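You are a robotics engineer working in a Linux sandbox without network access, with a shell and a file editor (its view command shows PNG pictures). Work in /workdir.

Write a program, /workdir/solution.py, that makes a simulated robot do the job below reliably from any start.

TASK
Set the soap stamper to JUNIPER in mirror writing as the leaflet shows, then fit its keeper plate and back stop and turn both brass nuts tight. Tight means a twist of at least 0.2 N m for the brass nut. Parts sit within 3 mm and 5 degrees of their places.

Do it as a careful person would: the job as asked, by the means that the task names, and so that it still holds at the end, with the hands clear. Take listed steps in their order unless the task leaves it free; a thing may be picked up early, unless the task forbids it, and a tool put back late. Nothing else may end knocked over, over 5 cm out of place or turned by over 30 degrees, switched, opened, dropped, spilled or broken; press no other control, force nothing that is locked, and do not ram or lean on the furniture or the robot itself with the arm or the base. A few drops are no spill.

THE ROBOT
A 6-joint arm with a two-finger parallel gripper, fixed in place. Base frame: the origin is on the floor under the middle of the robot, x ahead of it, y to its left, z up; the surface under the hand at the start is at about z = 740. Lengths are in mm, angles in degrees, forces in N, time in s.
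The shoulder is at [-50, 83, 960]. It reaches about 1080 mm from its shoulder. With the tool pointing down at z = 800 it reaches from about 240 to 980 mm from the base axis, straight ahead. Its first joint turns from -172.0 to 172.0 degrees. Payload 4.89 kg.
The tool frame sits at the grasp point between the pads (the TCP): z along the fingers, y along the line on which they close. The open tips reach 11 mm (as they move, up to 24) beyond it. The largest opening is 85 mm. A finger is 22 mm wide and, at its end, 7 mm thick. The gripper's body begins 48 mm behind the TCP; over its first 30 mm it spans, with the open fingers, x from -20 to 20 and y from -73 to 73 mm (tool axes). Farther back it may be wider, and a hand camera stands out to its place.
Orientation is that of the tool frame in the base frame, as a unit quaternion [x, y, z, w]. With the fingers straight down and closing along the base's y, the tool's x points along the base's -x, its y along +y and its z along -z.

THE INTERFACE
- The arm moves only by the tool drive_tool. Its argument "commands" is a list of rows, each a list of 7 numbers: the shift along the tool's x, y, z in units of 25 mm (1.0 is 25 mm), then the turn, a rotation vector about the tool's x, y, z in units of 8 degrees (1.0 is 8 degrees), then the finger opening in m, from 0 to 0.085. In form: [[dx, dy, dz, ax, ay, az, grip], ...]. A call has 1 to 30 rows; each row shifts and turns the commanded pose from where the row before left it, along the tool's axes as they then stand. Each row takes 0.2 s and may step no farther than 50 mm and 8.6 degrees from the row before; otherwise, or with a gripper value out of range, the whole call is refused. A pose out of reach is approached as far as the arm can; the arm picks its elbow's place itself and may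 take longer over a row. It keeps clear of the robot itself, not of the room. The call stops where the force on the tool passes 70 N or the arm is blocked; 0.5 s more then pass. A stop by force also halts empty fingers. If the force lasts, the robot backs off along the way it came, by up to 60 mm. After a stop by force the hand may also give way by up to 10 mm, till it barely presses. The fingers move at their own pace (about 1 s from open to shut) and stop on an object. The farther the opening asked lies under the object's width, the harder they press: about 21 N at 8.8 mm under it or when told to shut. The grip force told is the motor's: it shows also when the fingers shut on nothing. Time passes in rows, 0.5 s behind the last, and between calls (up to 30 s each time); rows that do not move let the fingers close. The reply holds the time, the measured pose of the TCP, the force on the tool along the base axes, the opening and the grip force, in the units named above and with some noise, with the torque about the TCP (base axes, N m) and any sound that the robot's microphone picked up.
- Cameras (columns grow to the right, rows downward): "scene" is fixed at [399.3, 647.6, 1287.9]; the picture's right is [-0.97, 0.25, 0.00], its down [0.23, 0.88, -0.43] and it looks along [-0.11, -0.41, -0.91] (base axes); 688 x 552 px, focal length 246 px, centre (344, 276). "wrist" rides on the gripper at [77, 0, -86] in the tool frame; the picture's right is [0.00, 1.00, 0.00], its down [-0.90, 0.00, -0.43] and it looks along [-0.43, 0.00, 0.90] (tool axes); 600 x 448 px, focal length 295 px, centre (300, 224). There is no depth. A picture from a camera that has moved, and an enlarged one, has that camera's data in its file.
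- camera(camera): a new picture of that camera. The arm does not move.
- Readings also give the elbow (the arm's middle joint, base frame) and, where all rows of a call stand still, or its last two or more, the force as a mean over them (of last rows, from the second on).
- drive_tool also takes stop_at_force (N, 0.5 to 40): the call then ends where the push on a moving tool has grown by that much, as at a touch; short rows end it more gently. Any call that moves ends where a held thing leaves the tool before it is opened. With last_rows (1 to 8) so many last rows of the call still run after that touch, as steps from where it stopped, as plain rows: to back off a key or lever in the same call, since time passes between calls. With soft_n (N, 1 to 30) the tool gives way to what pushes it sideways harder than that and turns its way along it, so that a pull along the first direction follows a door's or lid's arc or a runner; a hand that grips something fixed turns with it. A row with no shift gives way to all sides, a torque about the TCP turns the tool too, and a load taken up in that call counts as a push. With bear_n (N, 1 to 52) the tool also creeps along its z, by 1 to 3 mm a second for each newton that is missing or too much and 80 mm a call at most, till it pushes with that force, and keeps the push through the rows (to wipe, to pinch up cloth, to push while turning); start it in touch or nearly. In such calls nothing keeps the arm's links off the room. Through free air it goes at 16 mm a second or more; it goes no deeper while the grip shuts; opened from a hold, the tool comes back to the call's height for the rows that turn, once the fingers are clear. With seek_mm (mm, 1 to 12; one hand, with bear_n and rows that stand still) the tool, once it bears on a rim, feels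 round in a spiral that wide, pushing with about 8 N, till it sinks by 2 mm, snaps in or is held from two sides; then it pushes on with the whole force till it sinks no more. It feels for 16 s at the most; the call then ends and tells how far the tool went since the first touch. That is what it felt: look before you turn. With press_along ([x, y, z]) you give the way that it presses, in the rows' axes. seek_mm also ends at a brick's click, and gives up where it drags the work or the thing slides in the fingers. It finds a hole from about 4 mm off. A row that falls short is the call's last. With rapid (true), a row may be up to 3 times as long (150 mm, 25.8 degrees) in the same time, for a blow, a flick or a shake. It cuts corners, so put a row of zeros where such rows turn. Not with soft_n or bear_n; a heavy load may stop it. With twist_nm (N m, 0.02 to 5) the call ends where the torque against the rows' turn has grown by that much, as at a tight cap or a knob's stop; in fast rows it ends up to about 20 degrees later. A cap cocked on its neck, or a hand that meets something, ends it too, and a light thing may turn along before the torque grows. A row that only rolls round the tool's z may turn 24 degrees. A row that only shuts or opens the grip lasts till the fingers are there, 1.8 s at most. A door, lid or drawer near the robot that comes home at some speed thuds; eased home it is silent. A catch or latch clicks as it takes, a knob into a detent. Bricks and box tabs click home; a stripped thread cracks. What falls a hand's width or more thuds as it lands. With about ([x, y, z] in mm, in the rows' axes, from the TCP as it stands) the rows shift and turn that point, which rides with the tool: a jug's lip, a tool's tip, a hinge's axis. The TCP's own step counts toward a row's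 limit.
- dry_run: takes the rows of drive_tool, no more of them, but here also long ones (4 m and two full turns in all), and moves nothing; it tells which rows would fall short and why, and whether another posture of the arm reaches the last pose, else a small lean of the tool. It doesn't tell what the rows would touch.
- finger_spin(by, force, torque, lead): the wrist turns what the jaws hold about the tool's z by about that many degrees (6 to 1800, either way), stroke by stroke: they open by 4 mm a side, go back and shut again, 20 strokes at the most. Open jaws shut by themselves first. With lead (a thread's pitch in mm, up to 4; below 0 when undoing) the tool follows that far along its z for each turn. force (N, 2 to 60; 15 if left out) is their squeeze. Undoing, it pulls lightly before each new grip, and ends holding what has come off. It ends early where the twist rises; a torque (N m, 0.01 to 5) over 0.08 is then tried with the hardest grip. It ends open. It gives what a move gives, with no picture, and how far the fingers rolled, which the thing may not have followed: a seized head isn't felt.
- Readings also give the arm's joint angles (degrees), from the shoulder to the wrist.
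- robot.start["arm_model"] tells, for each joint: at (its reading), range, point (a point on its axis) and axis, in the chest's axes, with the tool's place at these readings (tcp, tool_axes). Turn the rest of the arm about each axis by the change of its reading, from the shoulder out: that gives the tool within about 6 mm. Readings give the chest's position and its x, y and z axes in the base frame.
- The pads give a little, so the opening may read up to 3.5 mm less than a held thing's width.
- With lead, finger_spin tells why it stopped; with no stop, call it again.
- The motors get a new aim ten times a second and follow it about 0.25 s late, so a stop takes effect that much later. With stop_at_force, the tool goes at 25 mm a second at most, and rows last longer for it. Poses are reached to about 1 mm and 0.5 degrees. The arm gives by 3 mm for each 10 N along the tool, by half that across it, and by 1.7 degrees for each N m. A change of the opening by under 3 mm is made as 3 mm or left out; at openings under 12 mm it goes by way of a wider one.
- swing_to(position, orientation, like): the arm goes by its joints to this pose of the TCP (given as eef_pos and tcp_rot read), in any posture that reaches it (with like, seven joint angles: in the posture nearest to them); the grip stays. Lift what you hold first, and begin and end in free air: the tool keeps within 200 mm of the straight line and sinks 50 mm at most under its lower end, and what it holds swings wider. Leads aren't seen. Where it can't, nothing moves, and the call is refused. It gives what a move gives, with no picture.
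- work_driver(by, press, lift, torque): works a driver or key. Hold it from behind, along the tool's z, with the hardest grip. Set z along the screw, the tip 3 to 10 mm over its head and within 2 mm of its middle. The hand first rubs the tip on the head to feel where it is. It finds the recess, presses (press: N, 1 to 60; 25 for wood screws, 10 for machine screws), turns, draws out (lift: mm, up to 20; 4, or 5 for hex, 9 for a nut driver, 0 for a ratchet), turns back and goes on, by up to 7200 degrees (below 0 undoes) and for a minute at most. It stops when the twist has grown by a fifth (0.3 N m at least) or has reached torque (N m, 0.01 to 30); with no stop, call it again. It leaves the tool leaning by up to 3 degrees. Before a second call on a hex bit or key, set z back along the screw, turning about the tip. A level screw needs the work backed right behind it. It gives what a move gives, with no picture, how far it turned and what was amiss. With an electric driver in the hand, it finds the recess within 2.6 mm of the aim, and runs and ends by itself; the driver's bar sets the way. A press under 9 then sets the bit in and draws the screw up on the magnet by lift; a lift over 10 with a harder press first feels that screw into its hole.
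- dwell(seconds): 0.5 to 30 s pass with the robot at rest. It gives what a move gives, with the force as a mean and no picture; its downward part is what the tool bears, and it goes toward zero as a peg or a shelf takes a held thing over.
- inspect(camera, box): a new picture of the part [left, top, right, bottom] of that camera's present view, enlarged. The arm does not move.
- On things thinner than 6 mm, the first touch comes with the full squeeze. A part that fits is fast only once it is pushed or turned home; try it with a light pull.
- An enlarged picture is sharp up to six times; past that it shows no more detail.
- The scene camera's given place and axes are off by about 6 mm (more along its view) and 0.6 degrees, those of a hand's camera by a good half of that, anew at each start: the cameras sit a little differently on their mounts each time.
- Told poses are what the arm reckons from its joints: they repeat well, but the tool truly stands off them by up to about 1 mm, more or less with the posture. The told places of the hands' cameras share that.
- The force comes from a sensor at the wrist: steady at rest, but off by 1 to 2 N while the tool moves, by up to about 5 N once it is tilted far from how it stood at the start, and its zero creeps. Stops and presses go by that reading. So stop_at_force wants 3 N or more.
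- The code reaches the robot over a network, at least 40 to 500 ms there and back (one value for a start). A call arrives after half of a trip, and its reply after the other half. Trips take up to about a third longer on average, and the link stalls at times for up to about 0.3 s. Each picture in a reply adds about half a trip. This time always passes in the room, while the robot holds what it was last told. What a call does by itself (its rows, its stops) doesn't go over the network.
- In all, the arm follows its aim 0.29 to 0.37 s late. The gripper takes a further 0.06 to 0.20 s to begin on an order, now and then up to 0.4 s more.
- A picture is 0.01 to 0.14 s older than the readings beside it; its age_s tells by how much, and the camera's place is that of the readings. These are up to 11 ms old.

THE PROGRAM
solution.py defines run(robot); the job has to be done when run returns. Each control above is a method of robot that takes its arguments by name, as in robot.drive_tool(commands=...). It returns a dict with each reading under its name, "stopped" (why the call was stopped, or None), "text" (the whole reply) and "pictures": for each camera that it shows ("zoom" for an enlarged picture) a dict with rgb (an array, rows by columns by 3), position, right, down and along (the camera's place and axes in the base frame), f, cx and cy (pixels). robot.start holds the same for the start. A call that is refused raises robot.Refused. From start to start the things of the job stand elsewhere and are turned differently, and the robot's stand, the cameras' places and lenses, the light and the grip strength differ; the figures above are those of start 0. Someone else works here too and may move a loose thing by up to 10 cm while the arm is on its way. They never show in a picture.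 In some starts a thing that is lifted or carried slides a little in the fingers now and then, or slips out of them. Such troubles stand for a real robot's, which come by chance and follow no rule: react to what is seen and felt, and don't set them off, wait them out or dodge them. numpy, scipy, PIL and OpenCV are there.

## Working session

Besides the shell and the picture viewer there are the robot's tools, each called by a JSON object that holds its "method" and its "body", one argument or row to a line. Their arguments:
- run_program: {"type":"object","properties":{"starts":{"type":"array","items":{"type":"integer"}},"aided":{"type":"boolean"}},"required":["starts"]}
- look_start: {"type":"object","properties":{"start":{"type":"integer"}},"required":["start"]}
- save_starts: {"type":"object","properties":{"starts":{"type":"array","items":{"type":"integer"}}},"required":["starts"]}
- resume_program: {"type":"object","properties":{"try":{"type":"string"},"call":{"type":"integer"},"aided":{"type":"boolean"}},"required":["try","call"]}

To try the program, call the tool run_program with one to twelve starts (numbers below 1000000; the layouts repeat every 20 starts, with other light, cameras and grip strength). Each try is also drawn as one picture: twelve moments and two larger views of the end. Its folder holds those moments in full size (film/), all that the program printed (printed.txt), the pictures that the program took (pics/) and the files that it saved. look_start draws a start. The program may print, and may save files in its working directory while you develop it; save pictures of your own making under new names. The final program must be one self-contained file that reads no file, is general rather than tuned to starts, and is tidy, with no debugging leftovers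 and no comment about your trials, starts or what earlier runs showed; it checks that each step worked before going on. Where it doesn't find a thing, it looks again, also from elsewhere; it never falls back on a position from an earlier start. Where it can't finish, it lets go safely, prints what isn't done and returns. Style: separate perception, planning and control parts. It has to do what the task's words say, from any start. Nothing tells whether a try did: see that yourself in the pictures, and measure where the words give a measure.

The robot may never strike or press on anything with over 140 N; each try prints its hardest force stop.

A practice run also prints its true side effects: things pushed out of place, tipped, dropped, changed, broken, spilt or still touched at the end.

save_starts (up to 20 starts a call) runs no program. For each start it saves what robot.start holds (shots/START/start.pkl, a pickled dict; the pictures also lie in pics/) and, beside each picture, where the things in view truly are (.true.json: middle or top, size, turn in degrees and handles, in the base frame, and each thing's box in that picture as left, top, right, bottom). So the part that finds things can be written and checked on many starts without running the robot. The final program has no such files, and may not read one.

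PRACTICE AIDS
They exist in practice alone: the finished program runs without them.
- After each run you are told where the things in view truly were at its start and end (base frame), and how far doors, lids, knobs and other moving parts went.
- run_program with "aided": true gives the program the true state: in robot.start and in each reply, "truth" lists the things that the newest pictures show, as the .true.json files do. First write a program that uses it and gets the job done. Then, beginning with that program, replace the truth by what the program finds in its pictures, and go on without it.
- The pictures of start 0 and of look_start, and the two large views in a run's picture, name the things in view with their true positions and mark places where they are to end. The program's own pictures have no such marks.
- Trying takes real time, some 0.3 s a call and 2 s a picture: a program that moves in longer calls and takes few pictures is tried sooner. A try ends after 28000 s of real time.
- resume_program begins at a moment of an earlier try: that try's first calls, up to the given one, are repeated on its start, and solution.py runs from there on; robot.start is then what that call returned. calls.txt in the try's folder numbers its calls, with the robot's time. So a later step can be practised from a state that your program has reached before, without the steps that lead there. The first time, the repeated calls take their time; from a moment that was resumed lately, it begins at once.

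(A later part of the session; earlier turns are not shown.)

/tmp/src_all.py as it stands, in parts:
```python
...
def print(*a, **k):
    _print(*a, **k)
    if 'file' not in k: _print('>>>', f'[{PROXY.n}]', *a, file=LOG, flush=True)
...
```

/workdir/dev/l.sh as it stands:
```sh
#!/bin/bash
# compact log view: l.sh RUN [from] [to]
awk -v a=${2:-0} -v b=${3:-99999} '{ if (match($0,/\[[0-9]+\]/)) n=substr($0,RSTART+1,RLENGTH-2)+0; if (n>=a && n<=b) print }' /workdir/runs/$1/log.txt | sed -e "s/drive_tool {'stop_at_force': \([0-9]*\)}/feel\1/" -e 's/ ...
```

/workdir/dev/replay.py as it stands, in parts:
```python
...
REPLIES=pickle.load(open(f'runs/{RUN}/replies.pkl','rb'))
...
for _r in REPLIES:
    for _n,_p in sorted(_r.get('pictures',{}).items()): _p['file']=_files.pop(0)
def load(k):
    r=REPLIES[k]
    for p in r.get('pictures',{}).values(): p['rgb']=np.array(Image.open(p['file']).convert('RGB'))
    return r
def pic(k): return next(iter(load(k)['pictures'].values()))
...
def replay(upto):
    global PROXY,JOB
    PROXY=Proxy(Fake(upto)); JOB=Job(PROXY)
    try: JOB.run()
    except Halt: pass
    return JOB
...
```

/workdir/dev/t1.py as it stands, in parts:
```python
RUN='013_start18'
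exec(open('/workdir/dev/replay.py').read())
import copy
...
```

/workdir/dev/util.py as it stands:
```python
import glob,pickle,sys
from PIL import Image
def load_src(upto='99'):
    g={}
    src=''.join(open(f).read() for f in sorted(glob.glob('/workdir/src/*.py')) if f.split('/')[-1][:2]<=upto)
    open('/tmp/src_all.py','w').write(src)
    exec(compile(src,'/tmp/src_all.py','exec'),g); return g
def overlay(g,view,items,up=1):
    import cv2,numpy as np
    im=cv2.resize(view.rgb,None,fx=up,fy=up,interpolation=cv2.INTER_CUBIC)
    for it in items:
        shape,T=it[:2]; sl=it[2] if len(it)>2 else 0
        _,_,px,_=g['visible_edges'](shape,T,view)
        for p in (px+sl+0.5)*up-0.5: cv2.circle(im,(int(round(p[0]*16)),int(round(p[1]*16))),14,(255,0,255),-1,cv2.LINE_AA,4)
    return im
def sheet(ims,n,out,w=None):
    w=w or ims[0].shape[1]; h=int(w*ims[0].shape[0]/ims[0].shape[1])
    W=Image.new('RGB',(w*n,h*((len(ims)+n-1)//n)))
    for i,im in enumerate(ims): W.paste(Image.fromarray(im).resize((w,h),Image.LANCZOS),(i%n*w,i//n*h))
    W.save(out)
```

View /tmp/a.png

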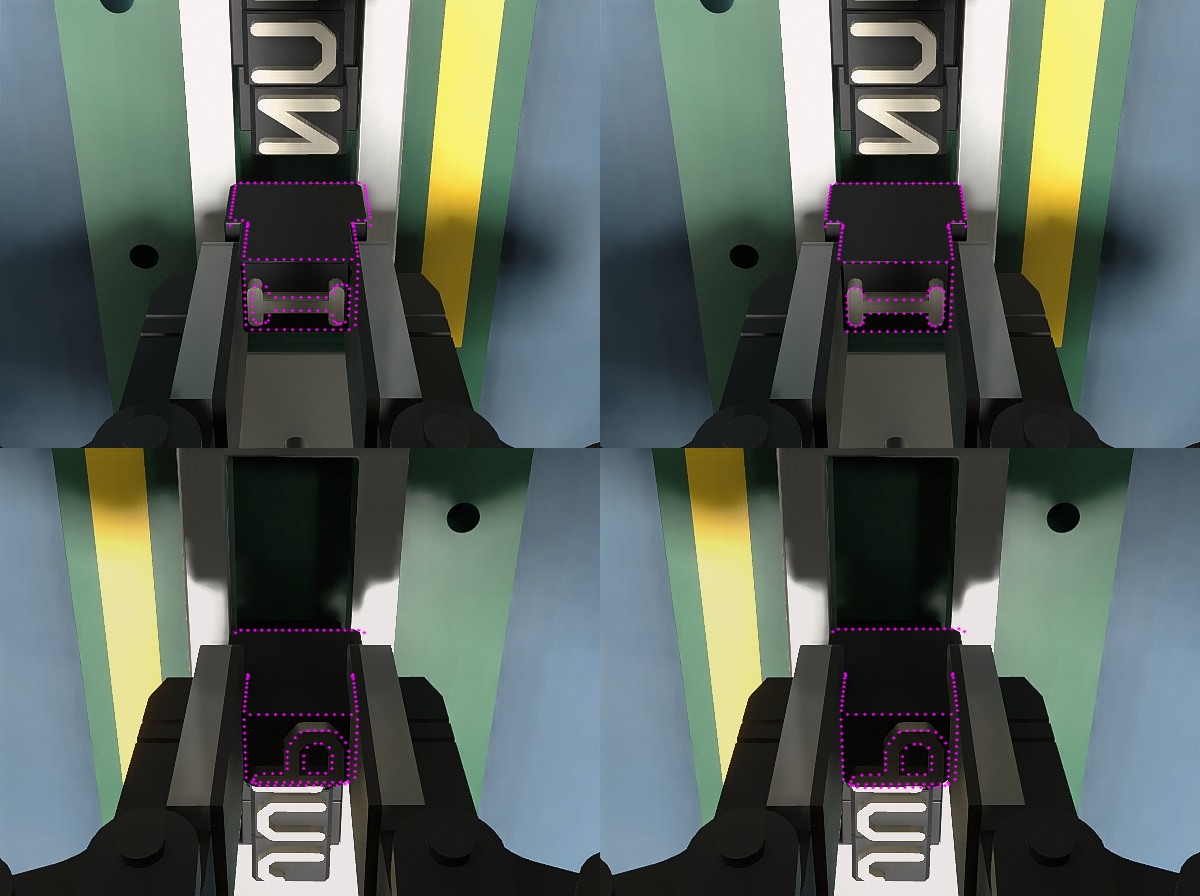

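```bash
cd /workdir && ls runs; for r in 011_start3 012_start3; do echo $r; grep -E ' load |TAKE|Trying' runs/$r/log.txt | cut -c1-120; done; W=170 dev/l.sh 013_start18 400 | grep -E 'TAKE|Trying|load|track b.* r\[' | head -40
```

```text
002_start1
003_start1
004_start1
005_start10
005_start12
006_start20
006_start22
006_start24
006_start26
006_start28
006_start29
006_start34
006_start36
007_start4
008_start8
009_start3
010_start3
011_start3
012_start3
013_start18
011_start3
[58] TAKE block J [633.8 527.3 753.5] tilt 0 s0.82 ~letter j  d=[ 1.76 -1.7  -0.52] tilt 0 dyaw -0.1 lean 0 w18.0 o34.0 
[70]   load [0.55 0.42 0.04] [-0.  -0.2  0.1] s0.83
[82] TAKE block U [590.6 474.1 762. ] tilt 0 s0.87 ~letter u  d=[ 1.58 -0.92 -1.04] tilt 0 dyaw -0.0 lean 0 w18.0 o34.0 
[96]   load [ 1.42  0.35 -0.02] [-0.   0.4  0.1] s0.78
[108] TAKE block N [664.4 345.7 762. ] tilt 0 s0.86 ~letter n  d=[ 0.45 -1.28 -0.96] tilt 0 dyaw -1.3 lean 0 w18.0 o34.0
>>> [117] Trying again: a move was stopped: stopped in row 13: the held thing left the tool; the commanded pose is now t
012_start3
[67] TAKE block J [633.6 528.4 753.6] tilt 0 s0.84 ~letter j  d=[ 1.61 -0.65 -0.4 ] tilt 0 dyaw -0.4 lean 0 w18.0 o34.0 
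[79]   load [ 0.33  0.07 -0.01] [-0.   0.1  0. ] [ 0.77  0.77 51.62 51.62]
[91] TAKE block U [590.5 474.7 762.1] tilt 0 s0.88 ~letter u  d=[ 1.45 -0.26 -0.9 ] tilt 0 dyaw 0.2 lean 0 w18.0 o34.0 c
>>> [101] Trying again: the block U slipped from the fingers
[105] TAKE block U [610.7 335.6 762.1] tilt 0 s0.85 ~letter u  d=[ 0.65 -1.37 -0.87] tilt 0 dyaw -0.2 lean 0 w18.0 o34.0
[117]   load [ 0.6  -0.52 -0.07] [ 0.  1. -0.] [ 0.82  0.82 57.84 57.84]
[126] TAKE block N [664.9 346.2 762.2] tilt 0 s0.84 ~letter n  d=[ 0.9  -0.81 -0.84] tilt 0 dyaw -1.2 lean 0 w18.0 o34.0
[138]   load [ 0.32 -0.02 -0.06] [-0.   0.5  0.1] [ 0.72  0.72 54.26 54.26]
[150] TAKE block I [672.4 422.3 762.1] tilt 0 s0.87 ~letter i  d=[ 1.37 -0.68 -0.87] tilt 0 dyaw -0.5 lean 0 w18.0 o34.0
[162]   load [ 0.33 -0.2  -0.01] [-0.   0.8  0.1] [ 0.8   0.8  57.74 57.74]
[174] TAKE block P [586.  386.8 762.1] tilt 0 s0.86 ~letter p  d=[ 0.98 -1.17 -0.87] tilt 0 dyaw 0.3 lean 0 w18.0 o34.0 
[186]   load [ 1.09 -0.22  0.01] [-0.1  0.9  0.1] [ 0.76  0.76 55.3  55.3 ]
[198] TAKE block E [677.8 471.6 762.1] tilt 0 s0.83 ~letter e  d=[ 1.77 -0.37 -0.87] tilt 0 dyaw -0.9 lean 0 w18.0 o34.0
[210]   load [ 0.51 -0.33 -0.02] [-0.   0.5 -0.1] [ 0.79  0.79 65.8  65.8 ]
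[222] TAKE block R [566.4 331.6 753.6] tilt 0 s0.83 ~letter r  d=[ 0.39 -0.41 -0.38] tilt 0 dyaw 1.1 lean 0 w18.0 o34.0 
[234]   load [ 1.18 -0.28  3.35] [0.  0.8 0. ] [ 0.77  0.48 65.87 19.52]
>>> [236] Trying again: the block R did not go in
[402] TAKE block P [440.1 168.2 753.8] tilt 0 s0.91 ~letter p d=[ 0.07 -0.76 -0.18] tilt 0 dyaw -0.7 lean 0 w18.0 o34.0 cpu 53
[414] load [-0.12 -0.8 -0.07] [ 0. 0.6 -0.1] [ 0.79 0.79 53.18 53.18]
[424] track block P [627.3 211.8 767.9] tilt 0 s0.87 ~letter p d=[ 0.25 -0.16 -0.13] tilt 0 dyaw -0.4 [-13.18 0.44 14.11] r[-0. 0. -0.2]
[424] TAKE block E [685.1 444.3 762.7] tilt 0 s0.84 ~letter e d=[ 0.13 0.29 -0.28] tilt 0 dyaw 0.0 lean 0 w18.0 o34.0 cpu 54
[437] load [-0.72 -0.79 -0.09] [ 0.1 0.5 -0. ] [ 0.9 0.9 91.12 91.12]
[447] track block E [635. 200.1 768. ] tilt 0 s0.90 ~letter e d=[ 0.05 0.11 -0.01] tilt 0 dyaw 0.5 [-27.34 -0.43 14.01] r[-0. -0. -0.4]
[447] TAKE block R [684.4 550.6 762.7] tilt 0 s0.88 ~letter r d=[-0.57 0.63 -0.28] tilt 0 dyaw 0.1 lean 0 w18.0 o34.0 cpu 54
[459] load [ 1.87 -0.21 -3.36] [-0. -0.8 0. ] [ 0.84 0.81 72.65 59.37]
>>> [466] Trying again: the block R did not go in
[479] TAKE block R [438.9 167.7 753.7] tilt 0 s0.89 ~letter r d=[-0.06 -0.34 -0.34] tilt 0 dyaw -0.1 lean 0 w18.0 o34.0 cpu 57
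[491] load [ 1.72 -0.2 -3.08] [-0. -0.7 0. ] [ 0.82 0.79 68.35 56.27]
>>> [497] Trying again: the block R did not go in
[508] TAKE block R [440.2 168.6 753.7] tilt 0 s0.88 ~letter r d=[ 0.16 -0.43 -0.27] tilt 0 dyaw 0.0 lean 0 w18.0 o34.0 cpu 60
[520] load [ 1.59 -0.23 -2.63] [ 0. -0.7 -0. ] [ 0.83 0.78 72.05 56.91]
>>> [526] Trying again: the block R did not go in
[537] TAKE block R [439. 168.1 753.7] tilt 0 s0.89 ~letter r d=[-0. -0.88 -0.35] tilt 0 dyaw 0.6 lean 0 w18.0 o34.0 cpu 62
[549] load [ 1.57 -0.23 -2.54] [ 0. -0.7 -0.1] [ 0.81 0.78 69.47 56.56]
>>> [555] Trying again: the block R did not go in
[566] TAKE block R [439.1 168.9 753.7] tilt 0 s0.88 ~letter r d=[ 0.14 -0.06 -0.27] tilt 0 dyaw 0.1 lean 0 w18.0 o34.0 cpu 65
[578] load [-0.58 -0.84 -0.09] [ 0. 0.6 -0.1] [ 0.85 0.85 63.85 63.85]
>>> [584] Trying again: the block R did not go in
[595] TAKE block R [437.5 167.9 753.7] tilt 0 s0.89 ~letter r d=[ 0.49 -0.06 -0.29] tilt 0 dyaw -0.0 lean 0 w18.0 o34.0 cpu 67
[607] load [-0.33 -0.86 -0.06] [ 0. 0.7 -0.1] [ 0.81 0.81 59.46 59.46]
>>> [613] Trying again: the block R did not go in
[624] TAKE block R [437.3 168.7 753.8] tilt 0 s0.87 ~letter r d=[ 0.33 -0.34 -0.24] tilt 0 dyaw 0.0 lean 0 w18.0 o34.0 cpu 69
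[636] load [-0.61 -0.74 -0.06] [ 0. 0.5 -0.1] [ 0.78 0.78 55.35 55.35]
>>> [642] Trying again: the block R did not go in
[653] TAKE block R [437. 168. 753.7] tilt 0 s0.89 ~letter r d=[ 0.02 -0.97 -0.29] tilt 0 dyaw -0.1 lean 0 w18.0 o34.0 cpu 72
[665] load [-0.69 -0.84 -0.07] [ 0. 0.6 -0.1] [ 0.84 0.84 62.8 62.8 ]
>>> [671] Trying again: the block R did not go in
[682] TAKE block R [437.5 168. 753.7] tilt 0 s0.88 ~letter r d=[ 0.5 -0.02 -0.29] tilt 0 dyaw 0.1 lean 0 w18.0 o34.0 cpu 75
[694] load [ 1.32 -0.18 -3.26] [-0. -1.1 -0.1] [ 0.81 0.79 68.3 56.03]
>>> [700] Trying again: the block R did not go in
[711] TAKE block R [440. 168.7 753.7] tilt 0 s0.88 ~letter r d=[ 0.01 -0.31 -0.27] tilt 0 dyaw 0.1 lean 0 w18.0 o34.0 cpu 77
[723] load [ 2.18 -0.25 -3.37] [-0. -0.5 0. ] [ 0.81 0.78 68.83 57.18]
>>> [729] Trying again: the block R did not go in
[740] TAKE block R [439.9 168.2 753.7] tilt 0 s0.89 ~letter r d=[-0.15 -0.8 -0.25] tilt 0 dyaw 0.2 lean 0 w18.0 o34.0 cpu 80
[752] load [-0.93 -0.76 0.04] [ 0. -0. -0.1] [ 0.81 0.81 58.35 58.35]
>>> [758] Trying again: the block R did not go in
[769] TAKE block R [437. 168. 753.7] tilt 0 s0.88 ~letter r d=[-0. 0.03 -0.27] tilt 0 dyaw 0.2 lean 0 w18.0 o34.0 cpu 82
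```

```bash
cd /workdir && W=150 dev/l.sh 013_start18 459 466; W=150 dev/l.sh 013_start18 578 584; W=150 dev/l.sh 013_start18 607 613; ls runs/013_start18 | head -20; ls runs/013_start18/film
```

```text
[459] load [ 1.87 -0.21 -3.36] [-0. -0.8 0. ] [ 0.84 0.81 72.65 59.37]
[459] bed True [620.65 223.62 740.47] 120.75 s0.86
[461] feel6 stop= F=[1.1, -1.5, 0.3] gap=18.0
[461] at [-42.99 -0.14 35.88] r[ 0.3 -0.3 0. ]
[462] at [-42.67 0.06 32.37] r[ 0.2 -0.2 0. ]
[463] at [-42.56 0.32 29.95] r[ 0.2 0.2 -0.1]
[464] feel7 stop=row 9F=[3.4, -4.8, -0.2] gap=18.0
[464] at [-42.73 -0.09 17.15] r[ 0.1 0.1 -0.1]
[465] feel7 stop=row 3F=[2.4, -3.8, 0.3] gap=18.0
[465] at [-42.79 -0.13 17.16] r[ 0.3 -0.1 -0.1]
[466] drive_tool {'bear_n': 9, 'seek_mm': 2.5, 'press_along': [-0.013636781719514197, -0.0037391175682538937, 0.9999000235944319]} stop= F=[2.6, -10.2
[466] mean force: [1.29, -2.58, 7.91] | the tool went since the first touch: [0.4, 0.0, -0.6]
[466] at [-41.57 -0.73 16.58] r[-0.4 -1.9 -0.5]
>>> [466] Trying again: the block R did not go in
[578] load [-0.58 -0.84 -0.09] [ 0. 0.6 -0.1] [ 0.85 0.85 63.85 63.85]
[578] bed True [620.82 223.45 740.53] 120.71 s0.85
[580] feel6 stop=row 5F=[0.4, -0.6, 0.9] gap=18.0
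[580] at [-43.16 -0.55 41.48] r[ 0.1 -0. 0. ]
[581] feel6 stop=row 3F=[0.0, -1.0, 1.3] gap=18.0
[581] at [-43.25 -0.5 41.48] r[ 0.1 -0. 0. ]
[582] feel7 stop=row 4F=[0.4, -0.8, 1.6] gap=18.0
[582] at [-43.03 -0.51 41.48] r[ 0.1 -0. 0. ]
[583] feel7 stop=row 4F=[0.5, -0.6, 1.5] gap=18.0
[583] at [-42.98 -0.43 41.38] r[ 0.1 -0. 0. ]
[584] drive_tool {'bear_n': 9, 'seek_mm': 2.5, 'press_along': [0.010667706443114733, -0.0014736831581210036, 0.9999420124673198]} stop= F=[1.3, -3.1, 
[584] mean force: [0.2, -1.34, 7.97] | the tool went since the first touch: [-1.6, -0.9, 0.0]
[584] at [-43.48 1.02 41.23] r[ 0.2 0.4 -1.3]
>>> [584] Trying again: the block R did not go in
[607] load [-0.33 -0.86 -0.06] [ 0. 0.7 -0.1] [ 0.81 0.81 59.46 59.46]
[607] bed True [620.49 223.55 740.04] 120.69 s0.78
[609] feel6 stop=row 5F=[0.6, -1.2, 1.2] gap=18.0
[609] at [-43.38 -0.89 42.18] r[-0.4 -0. -0.1]
[610] feel6 stop=row 4F=[0.5, -1.0, 1.1] gap=18.0
[610] at [-43.55 -0.85 42.07] r[-0.3 0. -0.1]
[611] feel7 stop=row 4F=[0.8, -1.1, 1.2] gap=18.0
[611] at [-43.43 -0.97 42.08] r[-0.4 -0. -0.1]
[612] feel7 stop=row 4F=[0.7, -1.3, 1.3] gap=18.0
[612] at [-43.45 -0.68 42.07] r[-0.3 0. -0.1]
[613] drive_tool {'bear_n': 9, 'seek_mm': 2.5, 'press_along': [0.01191018138413837, 0.004714446797888104, 0.9999179574199009]} stop= F=[0.3, -3.2, 7.3
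[613] mean force: [0.15, -1.39, 7.98] | the tool went since the first touch: [-1.4, -0.6, -0.1]
[613] at [-43.59 0.67 41.86] r[-0. 0.1 -1.1]
>>> [613] Trying again: the block R did not go in
calls.txt
film
film.png
log.txt
pics
printed.txt
replies.pkl
solution.py
00_0s.png
01_40s.png
02_107s.png
03_150s.png
04_216s.png
05_311s.png
06_488s.png
07_677s.png
08_836s.png
09_987s.png
10_1226s.png
11_1409s.png
```

```bash
cd /workdir && cat > dev/t2.py <<'EOF'
import sys
RUN=sys.argv[1]
exec(open('/workdir/dev/replay.py').read())
ims=[]
for k in map(int,sys.argv[3:]):
    while not REPLIES[k].get('pictures'): k-=1
    im=pic(k)['rgb'].copy(); cv2.putText(im,str(k),(5,25),0,0.8,(255,0,255),2); ims.append(im)
n=int(sys.argv[2]); sheet(ims,n,'/tmp/a.png',min(600,1400//n))
EOF
mv dev/t2.py dev/p.py; python3 dev/p.py 013_start18 3 458 490 519 548 577 606
```

```text
(no output)
```

View /tmp/a.png

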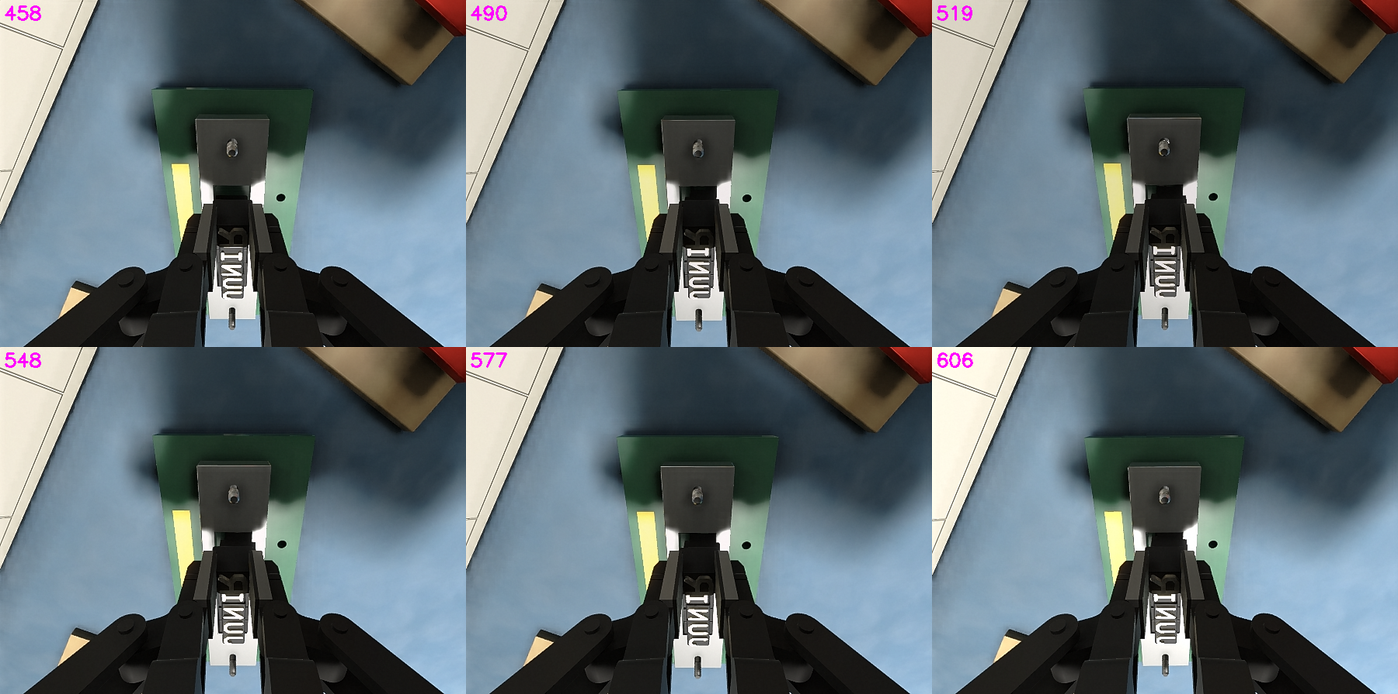

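```bash
cd /workdir && W=150 dev/l.sh 013_start18 549 577;  python3 dev/p.py 013_start18 3 549 578 607 636 665 752
```

```text
[549] load [ 1.57 -0.23 -2.54] [ 0. -0.7 -0.1] [ 0.81 0.78 69.47 56.56]
[549] bed True [620.73 223.23 740.34] 120.69 s0.85
[551] feel6 stop=row 4F=[1.5, -0.4, 1.5] gap=18.0
[551] at [-42.87 -0.87 44.66] r[ 0.1 0.1 -0.3]
[552] feel6 stop=row 3F=[1.1, -0.8, 1.5] gap=18.0
[552] at [-42.87 -0.87 44.66] r[ 0.1 0.1 -0.3]
[553] feel7 stop=row 4F=[0.9, -0.9, 1.5] gap=18.0
[553] at [-42.82 -0.78 44.56] r[ 0.1 0.1 -0.3]
[554] feel7 stop=row 4F=[0.9, -0.9, 1.3] gap=18.0
[554] at [-42.82 -0.78 44.56] r[ 0.1 0.1 -0.3]
[555] drive_tool {'bear_n': 9, 'seek_mm': 2.5, 'press_along': [-0.014391669875818336, -0.0009602448624399223, 0.9998959734732358]} stop= F=[-0.1, -2.9
[555] mean force: [0.25, -0.96, 8.38] | the tool went since the first touch: [-1.5, 0.0, 0.0]
[555] at [-42.09 0.29 44.16] r[-0. 0.2 -1.2]
>>> [555] Trying again: the block R did not go in
[556] SET [438. 168. 740.] lean 1
[559] feel3 stop=row 8F=[0.9, -1.0, 0.8] gap=18.0
[561] lose block R [438. 168.7 756.4] tilt 0 s0.91 ~letter r d=[-0.99 -0.32 2.42] tilt 0 dyaw 0.0
[562] glance block [439.3 168.8 753.8] tilt 0 s0.90 ~letter r d=[ 0.33 -0.24 -0.19] tilt 0 dyaw -0.2 
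[566] examine [439. 169. 754.] -> block R [439.1 168.9 753.7] tilt 0 s0.88 ~letter r d=[ 0.14 -0.06 -0.27] tilt 0 dyaw 0.1
[566] TAKE block R [439.1 168.9 753.7] tilt 0 s0.88 ~letter r d=[ 0.14 -0.06 -0.27] tilt 0 dyaw 0.1 lean 0 w18.0 o34.0 cpu 65
[568] track block R [439.3 169. 753.9] tilt 0 s0.92 ~letter r d=[ 0.27 0. -0.13] tilt 0 dyaw 0.4 
[573] took; gap 18.0
```

View /workdir/runs/013_start18/film.png

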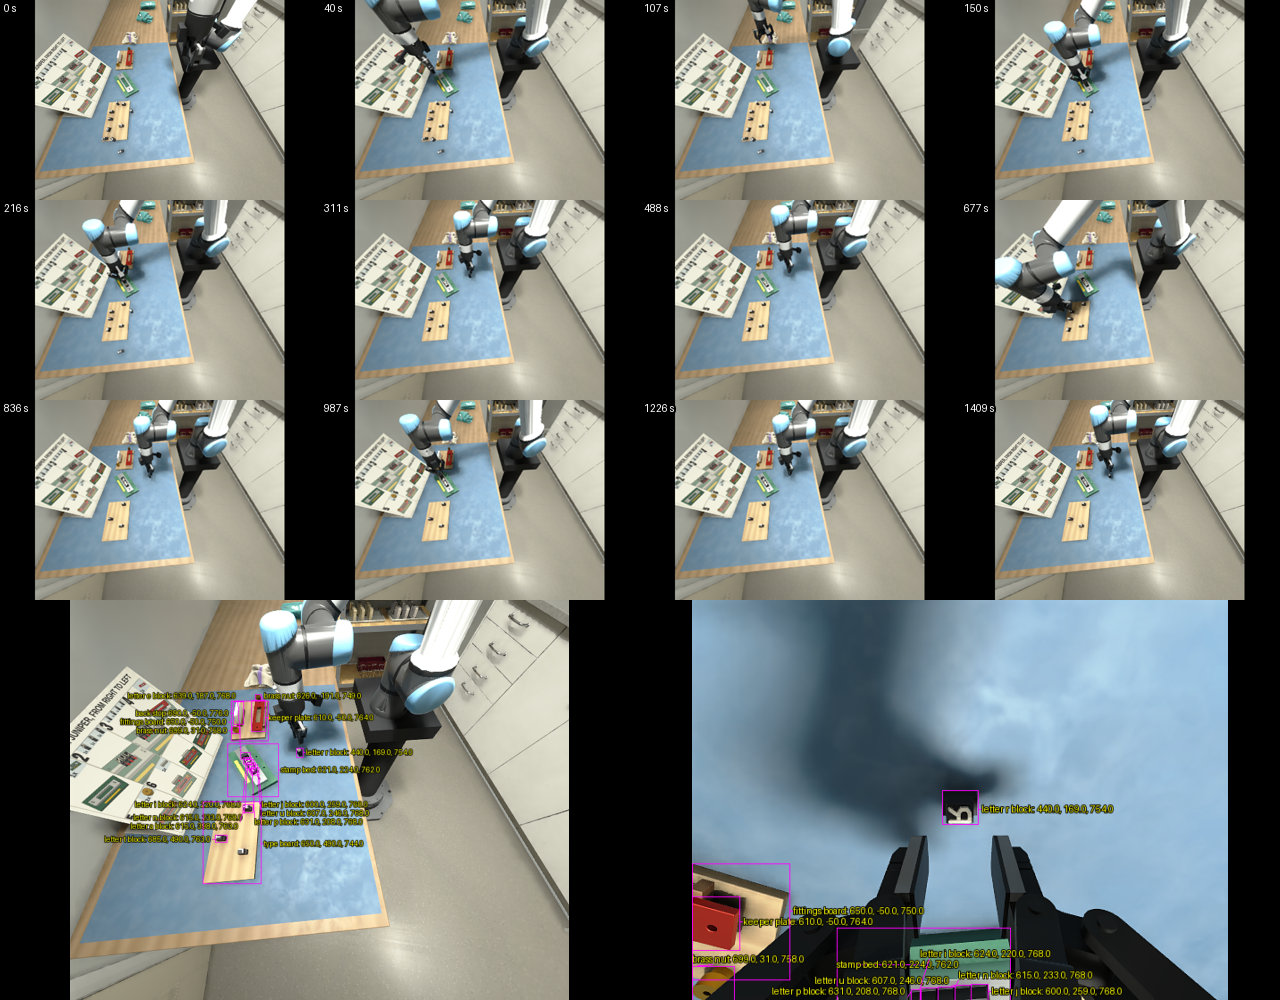

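```bash
cd /workdir && W=150 dev/l.sh 013_start18 491 498;  W=150 dev/l.sh 013_start18 520 528; python3 dev/p.py 013_start18 3 447 459 491 520 549 752
```

```text
[491] load [ 1.72 -0.2 -3.08] [-0. -0.7 0. ] [ 0.82 0.79 68.35 56.27]
[491] bed True [620.79 223.16 740.25] 120.70 s0.86
[493] feel6 stop=row 4F=[0.8, -1.1, 1.7] gap=18.0
[493] at [-42.8 -1.36 44.82] r[-0.2 -0.3 -0.1]
[494] feel6 stop=row 4F=[0.7, -1.3, 1.7] gap=18.0
[494] at [-42.8 -1.36 44.82] r[-0.2 -0.3 -0.1]
[495] feel7 stop=row 4F=[0.6, -1.5, 2.0] gap=18.0
[495] at [-42.74 -1.2 44.63] r[-0.3 -0.4 -0.1]
[496] feel7 stop=row 4F=[0.3, -1.1, 2.0] gap=18.0
[496] at [-42.87 -1.01 44.63] r[-0.3 -0.4 -0.1]
[497] drive_tool {'bear_n': 9, 'seek_mm': 2.5, 'press_along': [-0.005952892246657491, 0.005699195160977793, 0.9999660405475863]} stop= F=[2.8, -0.6, 8
[497] mean force: [0.5, -1.08, 8.15] | the tool went since the first touch: [-0.2, -1.7, -0.1]
[497] at [-44.66 -0.15 44.4 ] r[-0.4 0.1 -1.1]
>>> [497] Trying again: the block R did not go in
[498] SET [438. 168. 740.] lean 1
[520] load [ 1.59 -0.23 -2.63] [ 0. -0.7 -0. ] [ 0.83 0.78 72.05 56.91]
[520] bed True [620.86 223.23 740.36] 120.71 s0.85
[522] feel6 stop=row 4F=[0.6, -1.1, 0.6] gap=18.0
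[522] at [-42.53 -0.65 44.52] r[-0.2 -0.2 -0.2]
[523] feel6 stop=row 4F=[0.9, -1.1, 1.2] gap=18.0
[523] at [-42.53 -0.65 44.52] r[-0.2 -0.2 -0.2]
[524] feel7 stop=row 4F=[0.5, -1.0, 1.7] gap=18.0
[524] at [-42.53 -0.65 44.52] r[-0.2 -0.2 -0.2]
[525] feel7 stop=row 4F=[0.4, -1.2, 1.6] gap=18.0
[525] at [-42.53 -0.65 44.52] r[-0.2 -0.2 -0.2]
[526] drive_tool {'bear_n': 9, 'seek_mm': 2.5, 'press_along': [-0.009677167607502405, 0.0032257225358341356, 0.9999479722171638]} stop= F=[2.7, -1.7, 
[526] mean force: [0.61, -1.05, 8.14] | the tool went since the first touch: [0.2, -1.4, 0.0]
[526] at [-44.36 -0.14 44.21] r[-0.4 0.2 -0.9]
>>> [526] Trying again: the block R did not go in
[527] SET [438. 168. 740.] lean 1
```

View /tmp/a.png

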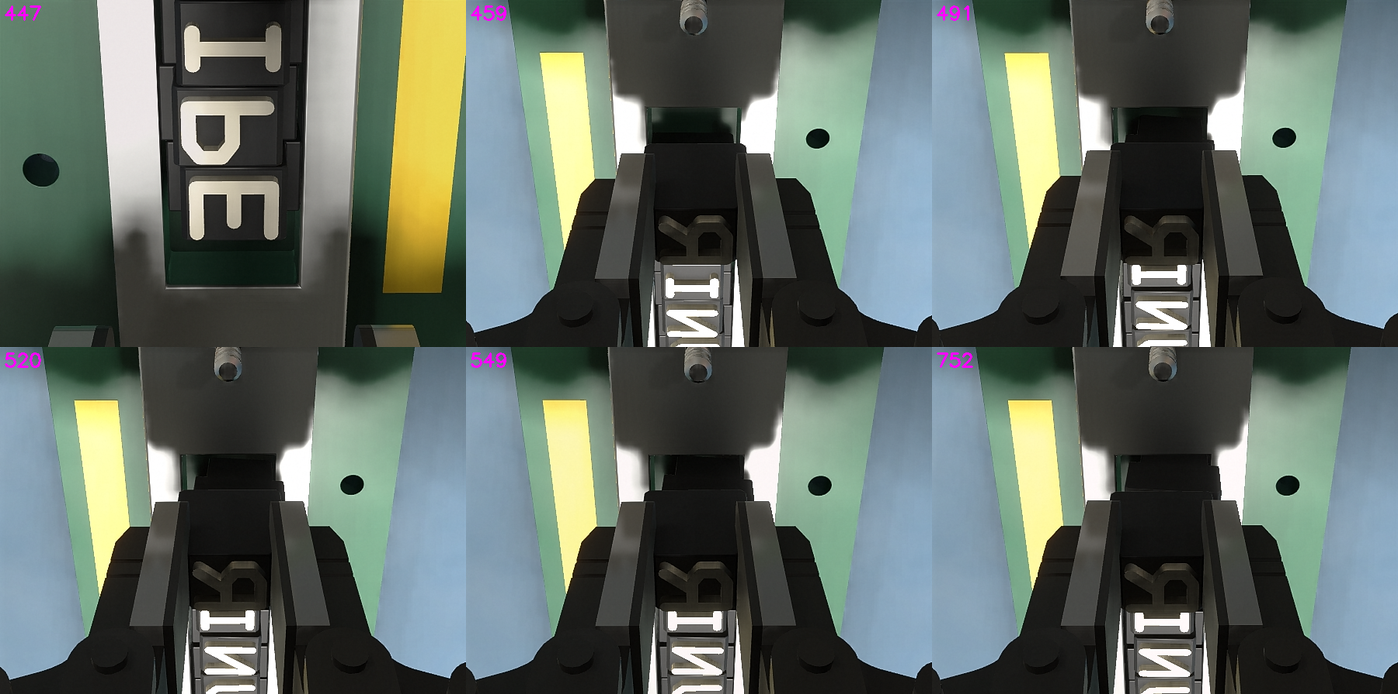

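```bash
cd /workdir && python3 - <<'EOF'
import pickle
r=pickle.load(open('runs/013_start18/replies.pkl','rb'))
print(r[0]['arm_model']['range'])
print(r[0]['truth'][0])
for t in r[0]['truth']: print(t['name'], list(t.keys()))
print(r[197]['text'])
print(r[195]['text'])
EOF
```

```text
[[-170.0, 170.0], [-95.0, 112.0], [0.0, 0.0], [2.0, 164.0], [-66.0, 273.0], [-170.0, 170.0], [-175.0, 175.0]]
{'name': 'stamp bed', 'centre': [621.0, 224.0, 762.0], 'size': [220.0, 100.0, 45.0], 'yaw': 121.0, 'tilt': 0, 'foot_top_z': [740.0, 785.0]}
stamp bed ['name', 'centre', 'size', 'yaw', 'tilt', 'foot_top_z']
letter j block ['name', 'centre', 'size', 'yaw', 'tilt', 'foot_top_z']
letter u block ['name', 'centre', 'size', 'yaw', 'tilt', 'foot_top_z']
letter n block ['name', 'centre', 'size', 'yaw', 'tilt', 'foot_top_z']
letter i block ['name', 'centre', 'size', 'yaw', 'tilt', 'foot_top_z']
letter p block ['name', 'centre', 'size', 'yaw', 'tilt', 'foot_top_z']
letter e block ['name', 'centre', 'size', 'yaw', 'tilt', 'foot_top_z']
letter r block ['name', 'centre', 'size', 'yaw', 'tilt', 'foot_top_z']
keeper plate ['name', 'centre', 'size', 'yaw', 'tilt', 'foot_top_z']
back stop ['name', 'centre', 'size', 'yaw', 'tilt', 'foot_top_z']
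brass nut ['name', 'centre', 'size', 'yaw', 'tilt', 'foot_top_z']
brass nut ['name', 'centre', 'size', 'yaw', 'tilt', 'foot_top_z']
letter a block ['name', 'centre', 'size', 'yaw', 'tilt', 'foot_top_z']
t: 294.6
eef_pos: [631.3, 206.7, 793.6]
tcp_rot: [0.867, -0.498, -0.005, -0.002]
force: [2.4, 0.3, -0.6]
mean force: [0.6, -0.39, 7.61]
wrist_torque: [0.02, 0.17, 0.01]
finger_gap: 18.0
gripper_force: 34.3
joint angles: [6.9, 31.8, 0.0, 104.8, 136.4, 89.5, -113.2]
elbow: [282.1, 34.3, 1321.0]
joints allow a turn about the tool's z of: [280.0, -60.0]
the tool went since the first touch: [0.4, -0.8, 0.0]
chest position: [-0.0, -0.1, 959.9]
chest axes: [[1.0, -0.0001, 0.0], [0.0001, 1.0, 0.0], [0.0, 0.0, 1.0]]
stopped in row 10: it sank and bears again, or is held from two sides; the commanded pose is now the measured one
t: 286.1
eef_pos: [630.6, 207.4, 793.7]
tcp_rot: [0.869, -0.495, 0.001, 0.001]
force: [1.4, -0.1, 1.0]
wrist_torque: [0.04, 0.09, 0.04]
finger_gap: 18.0
gripper_force: 34.4
joint angles: [7.3, 31.8, 0.0, 105.1, 136.9, 90.2, -113.3]
elbow: [281.0, 35.1, 1321.0]
joints allow a turn about the tool's z of: [280.0, -60.0]
chest position: [-0.0, -0.1, 959.9]
chest axes: [[1.0, 0.0, 0.0], [0.0, 1.0, 0.0], [0.0, 0.0, 1.0]]
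stopped in row 9: the force on the tool changed by as much as was asked; the commanded pose now lies on the row's line, as far along as the tool got
```

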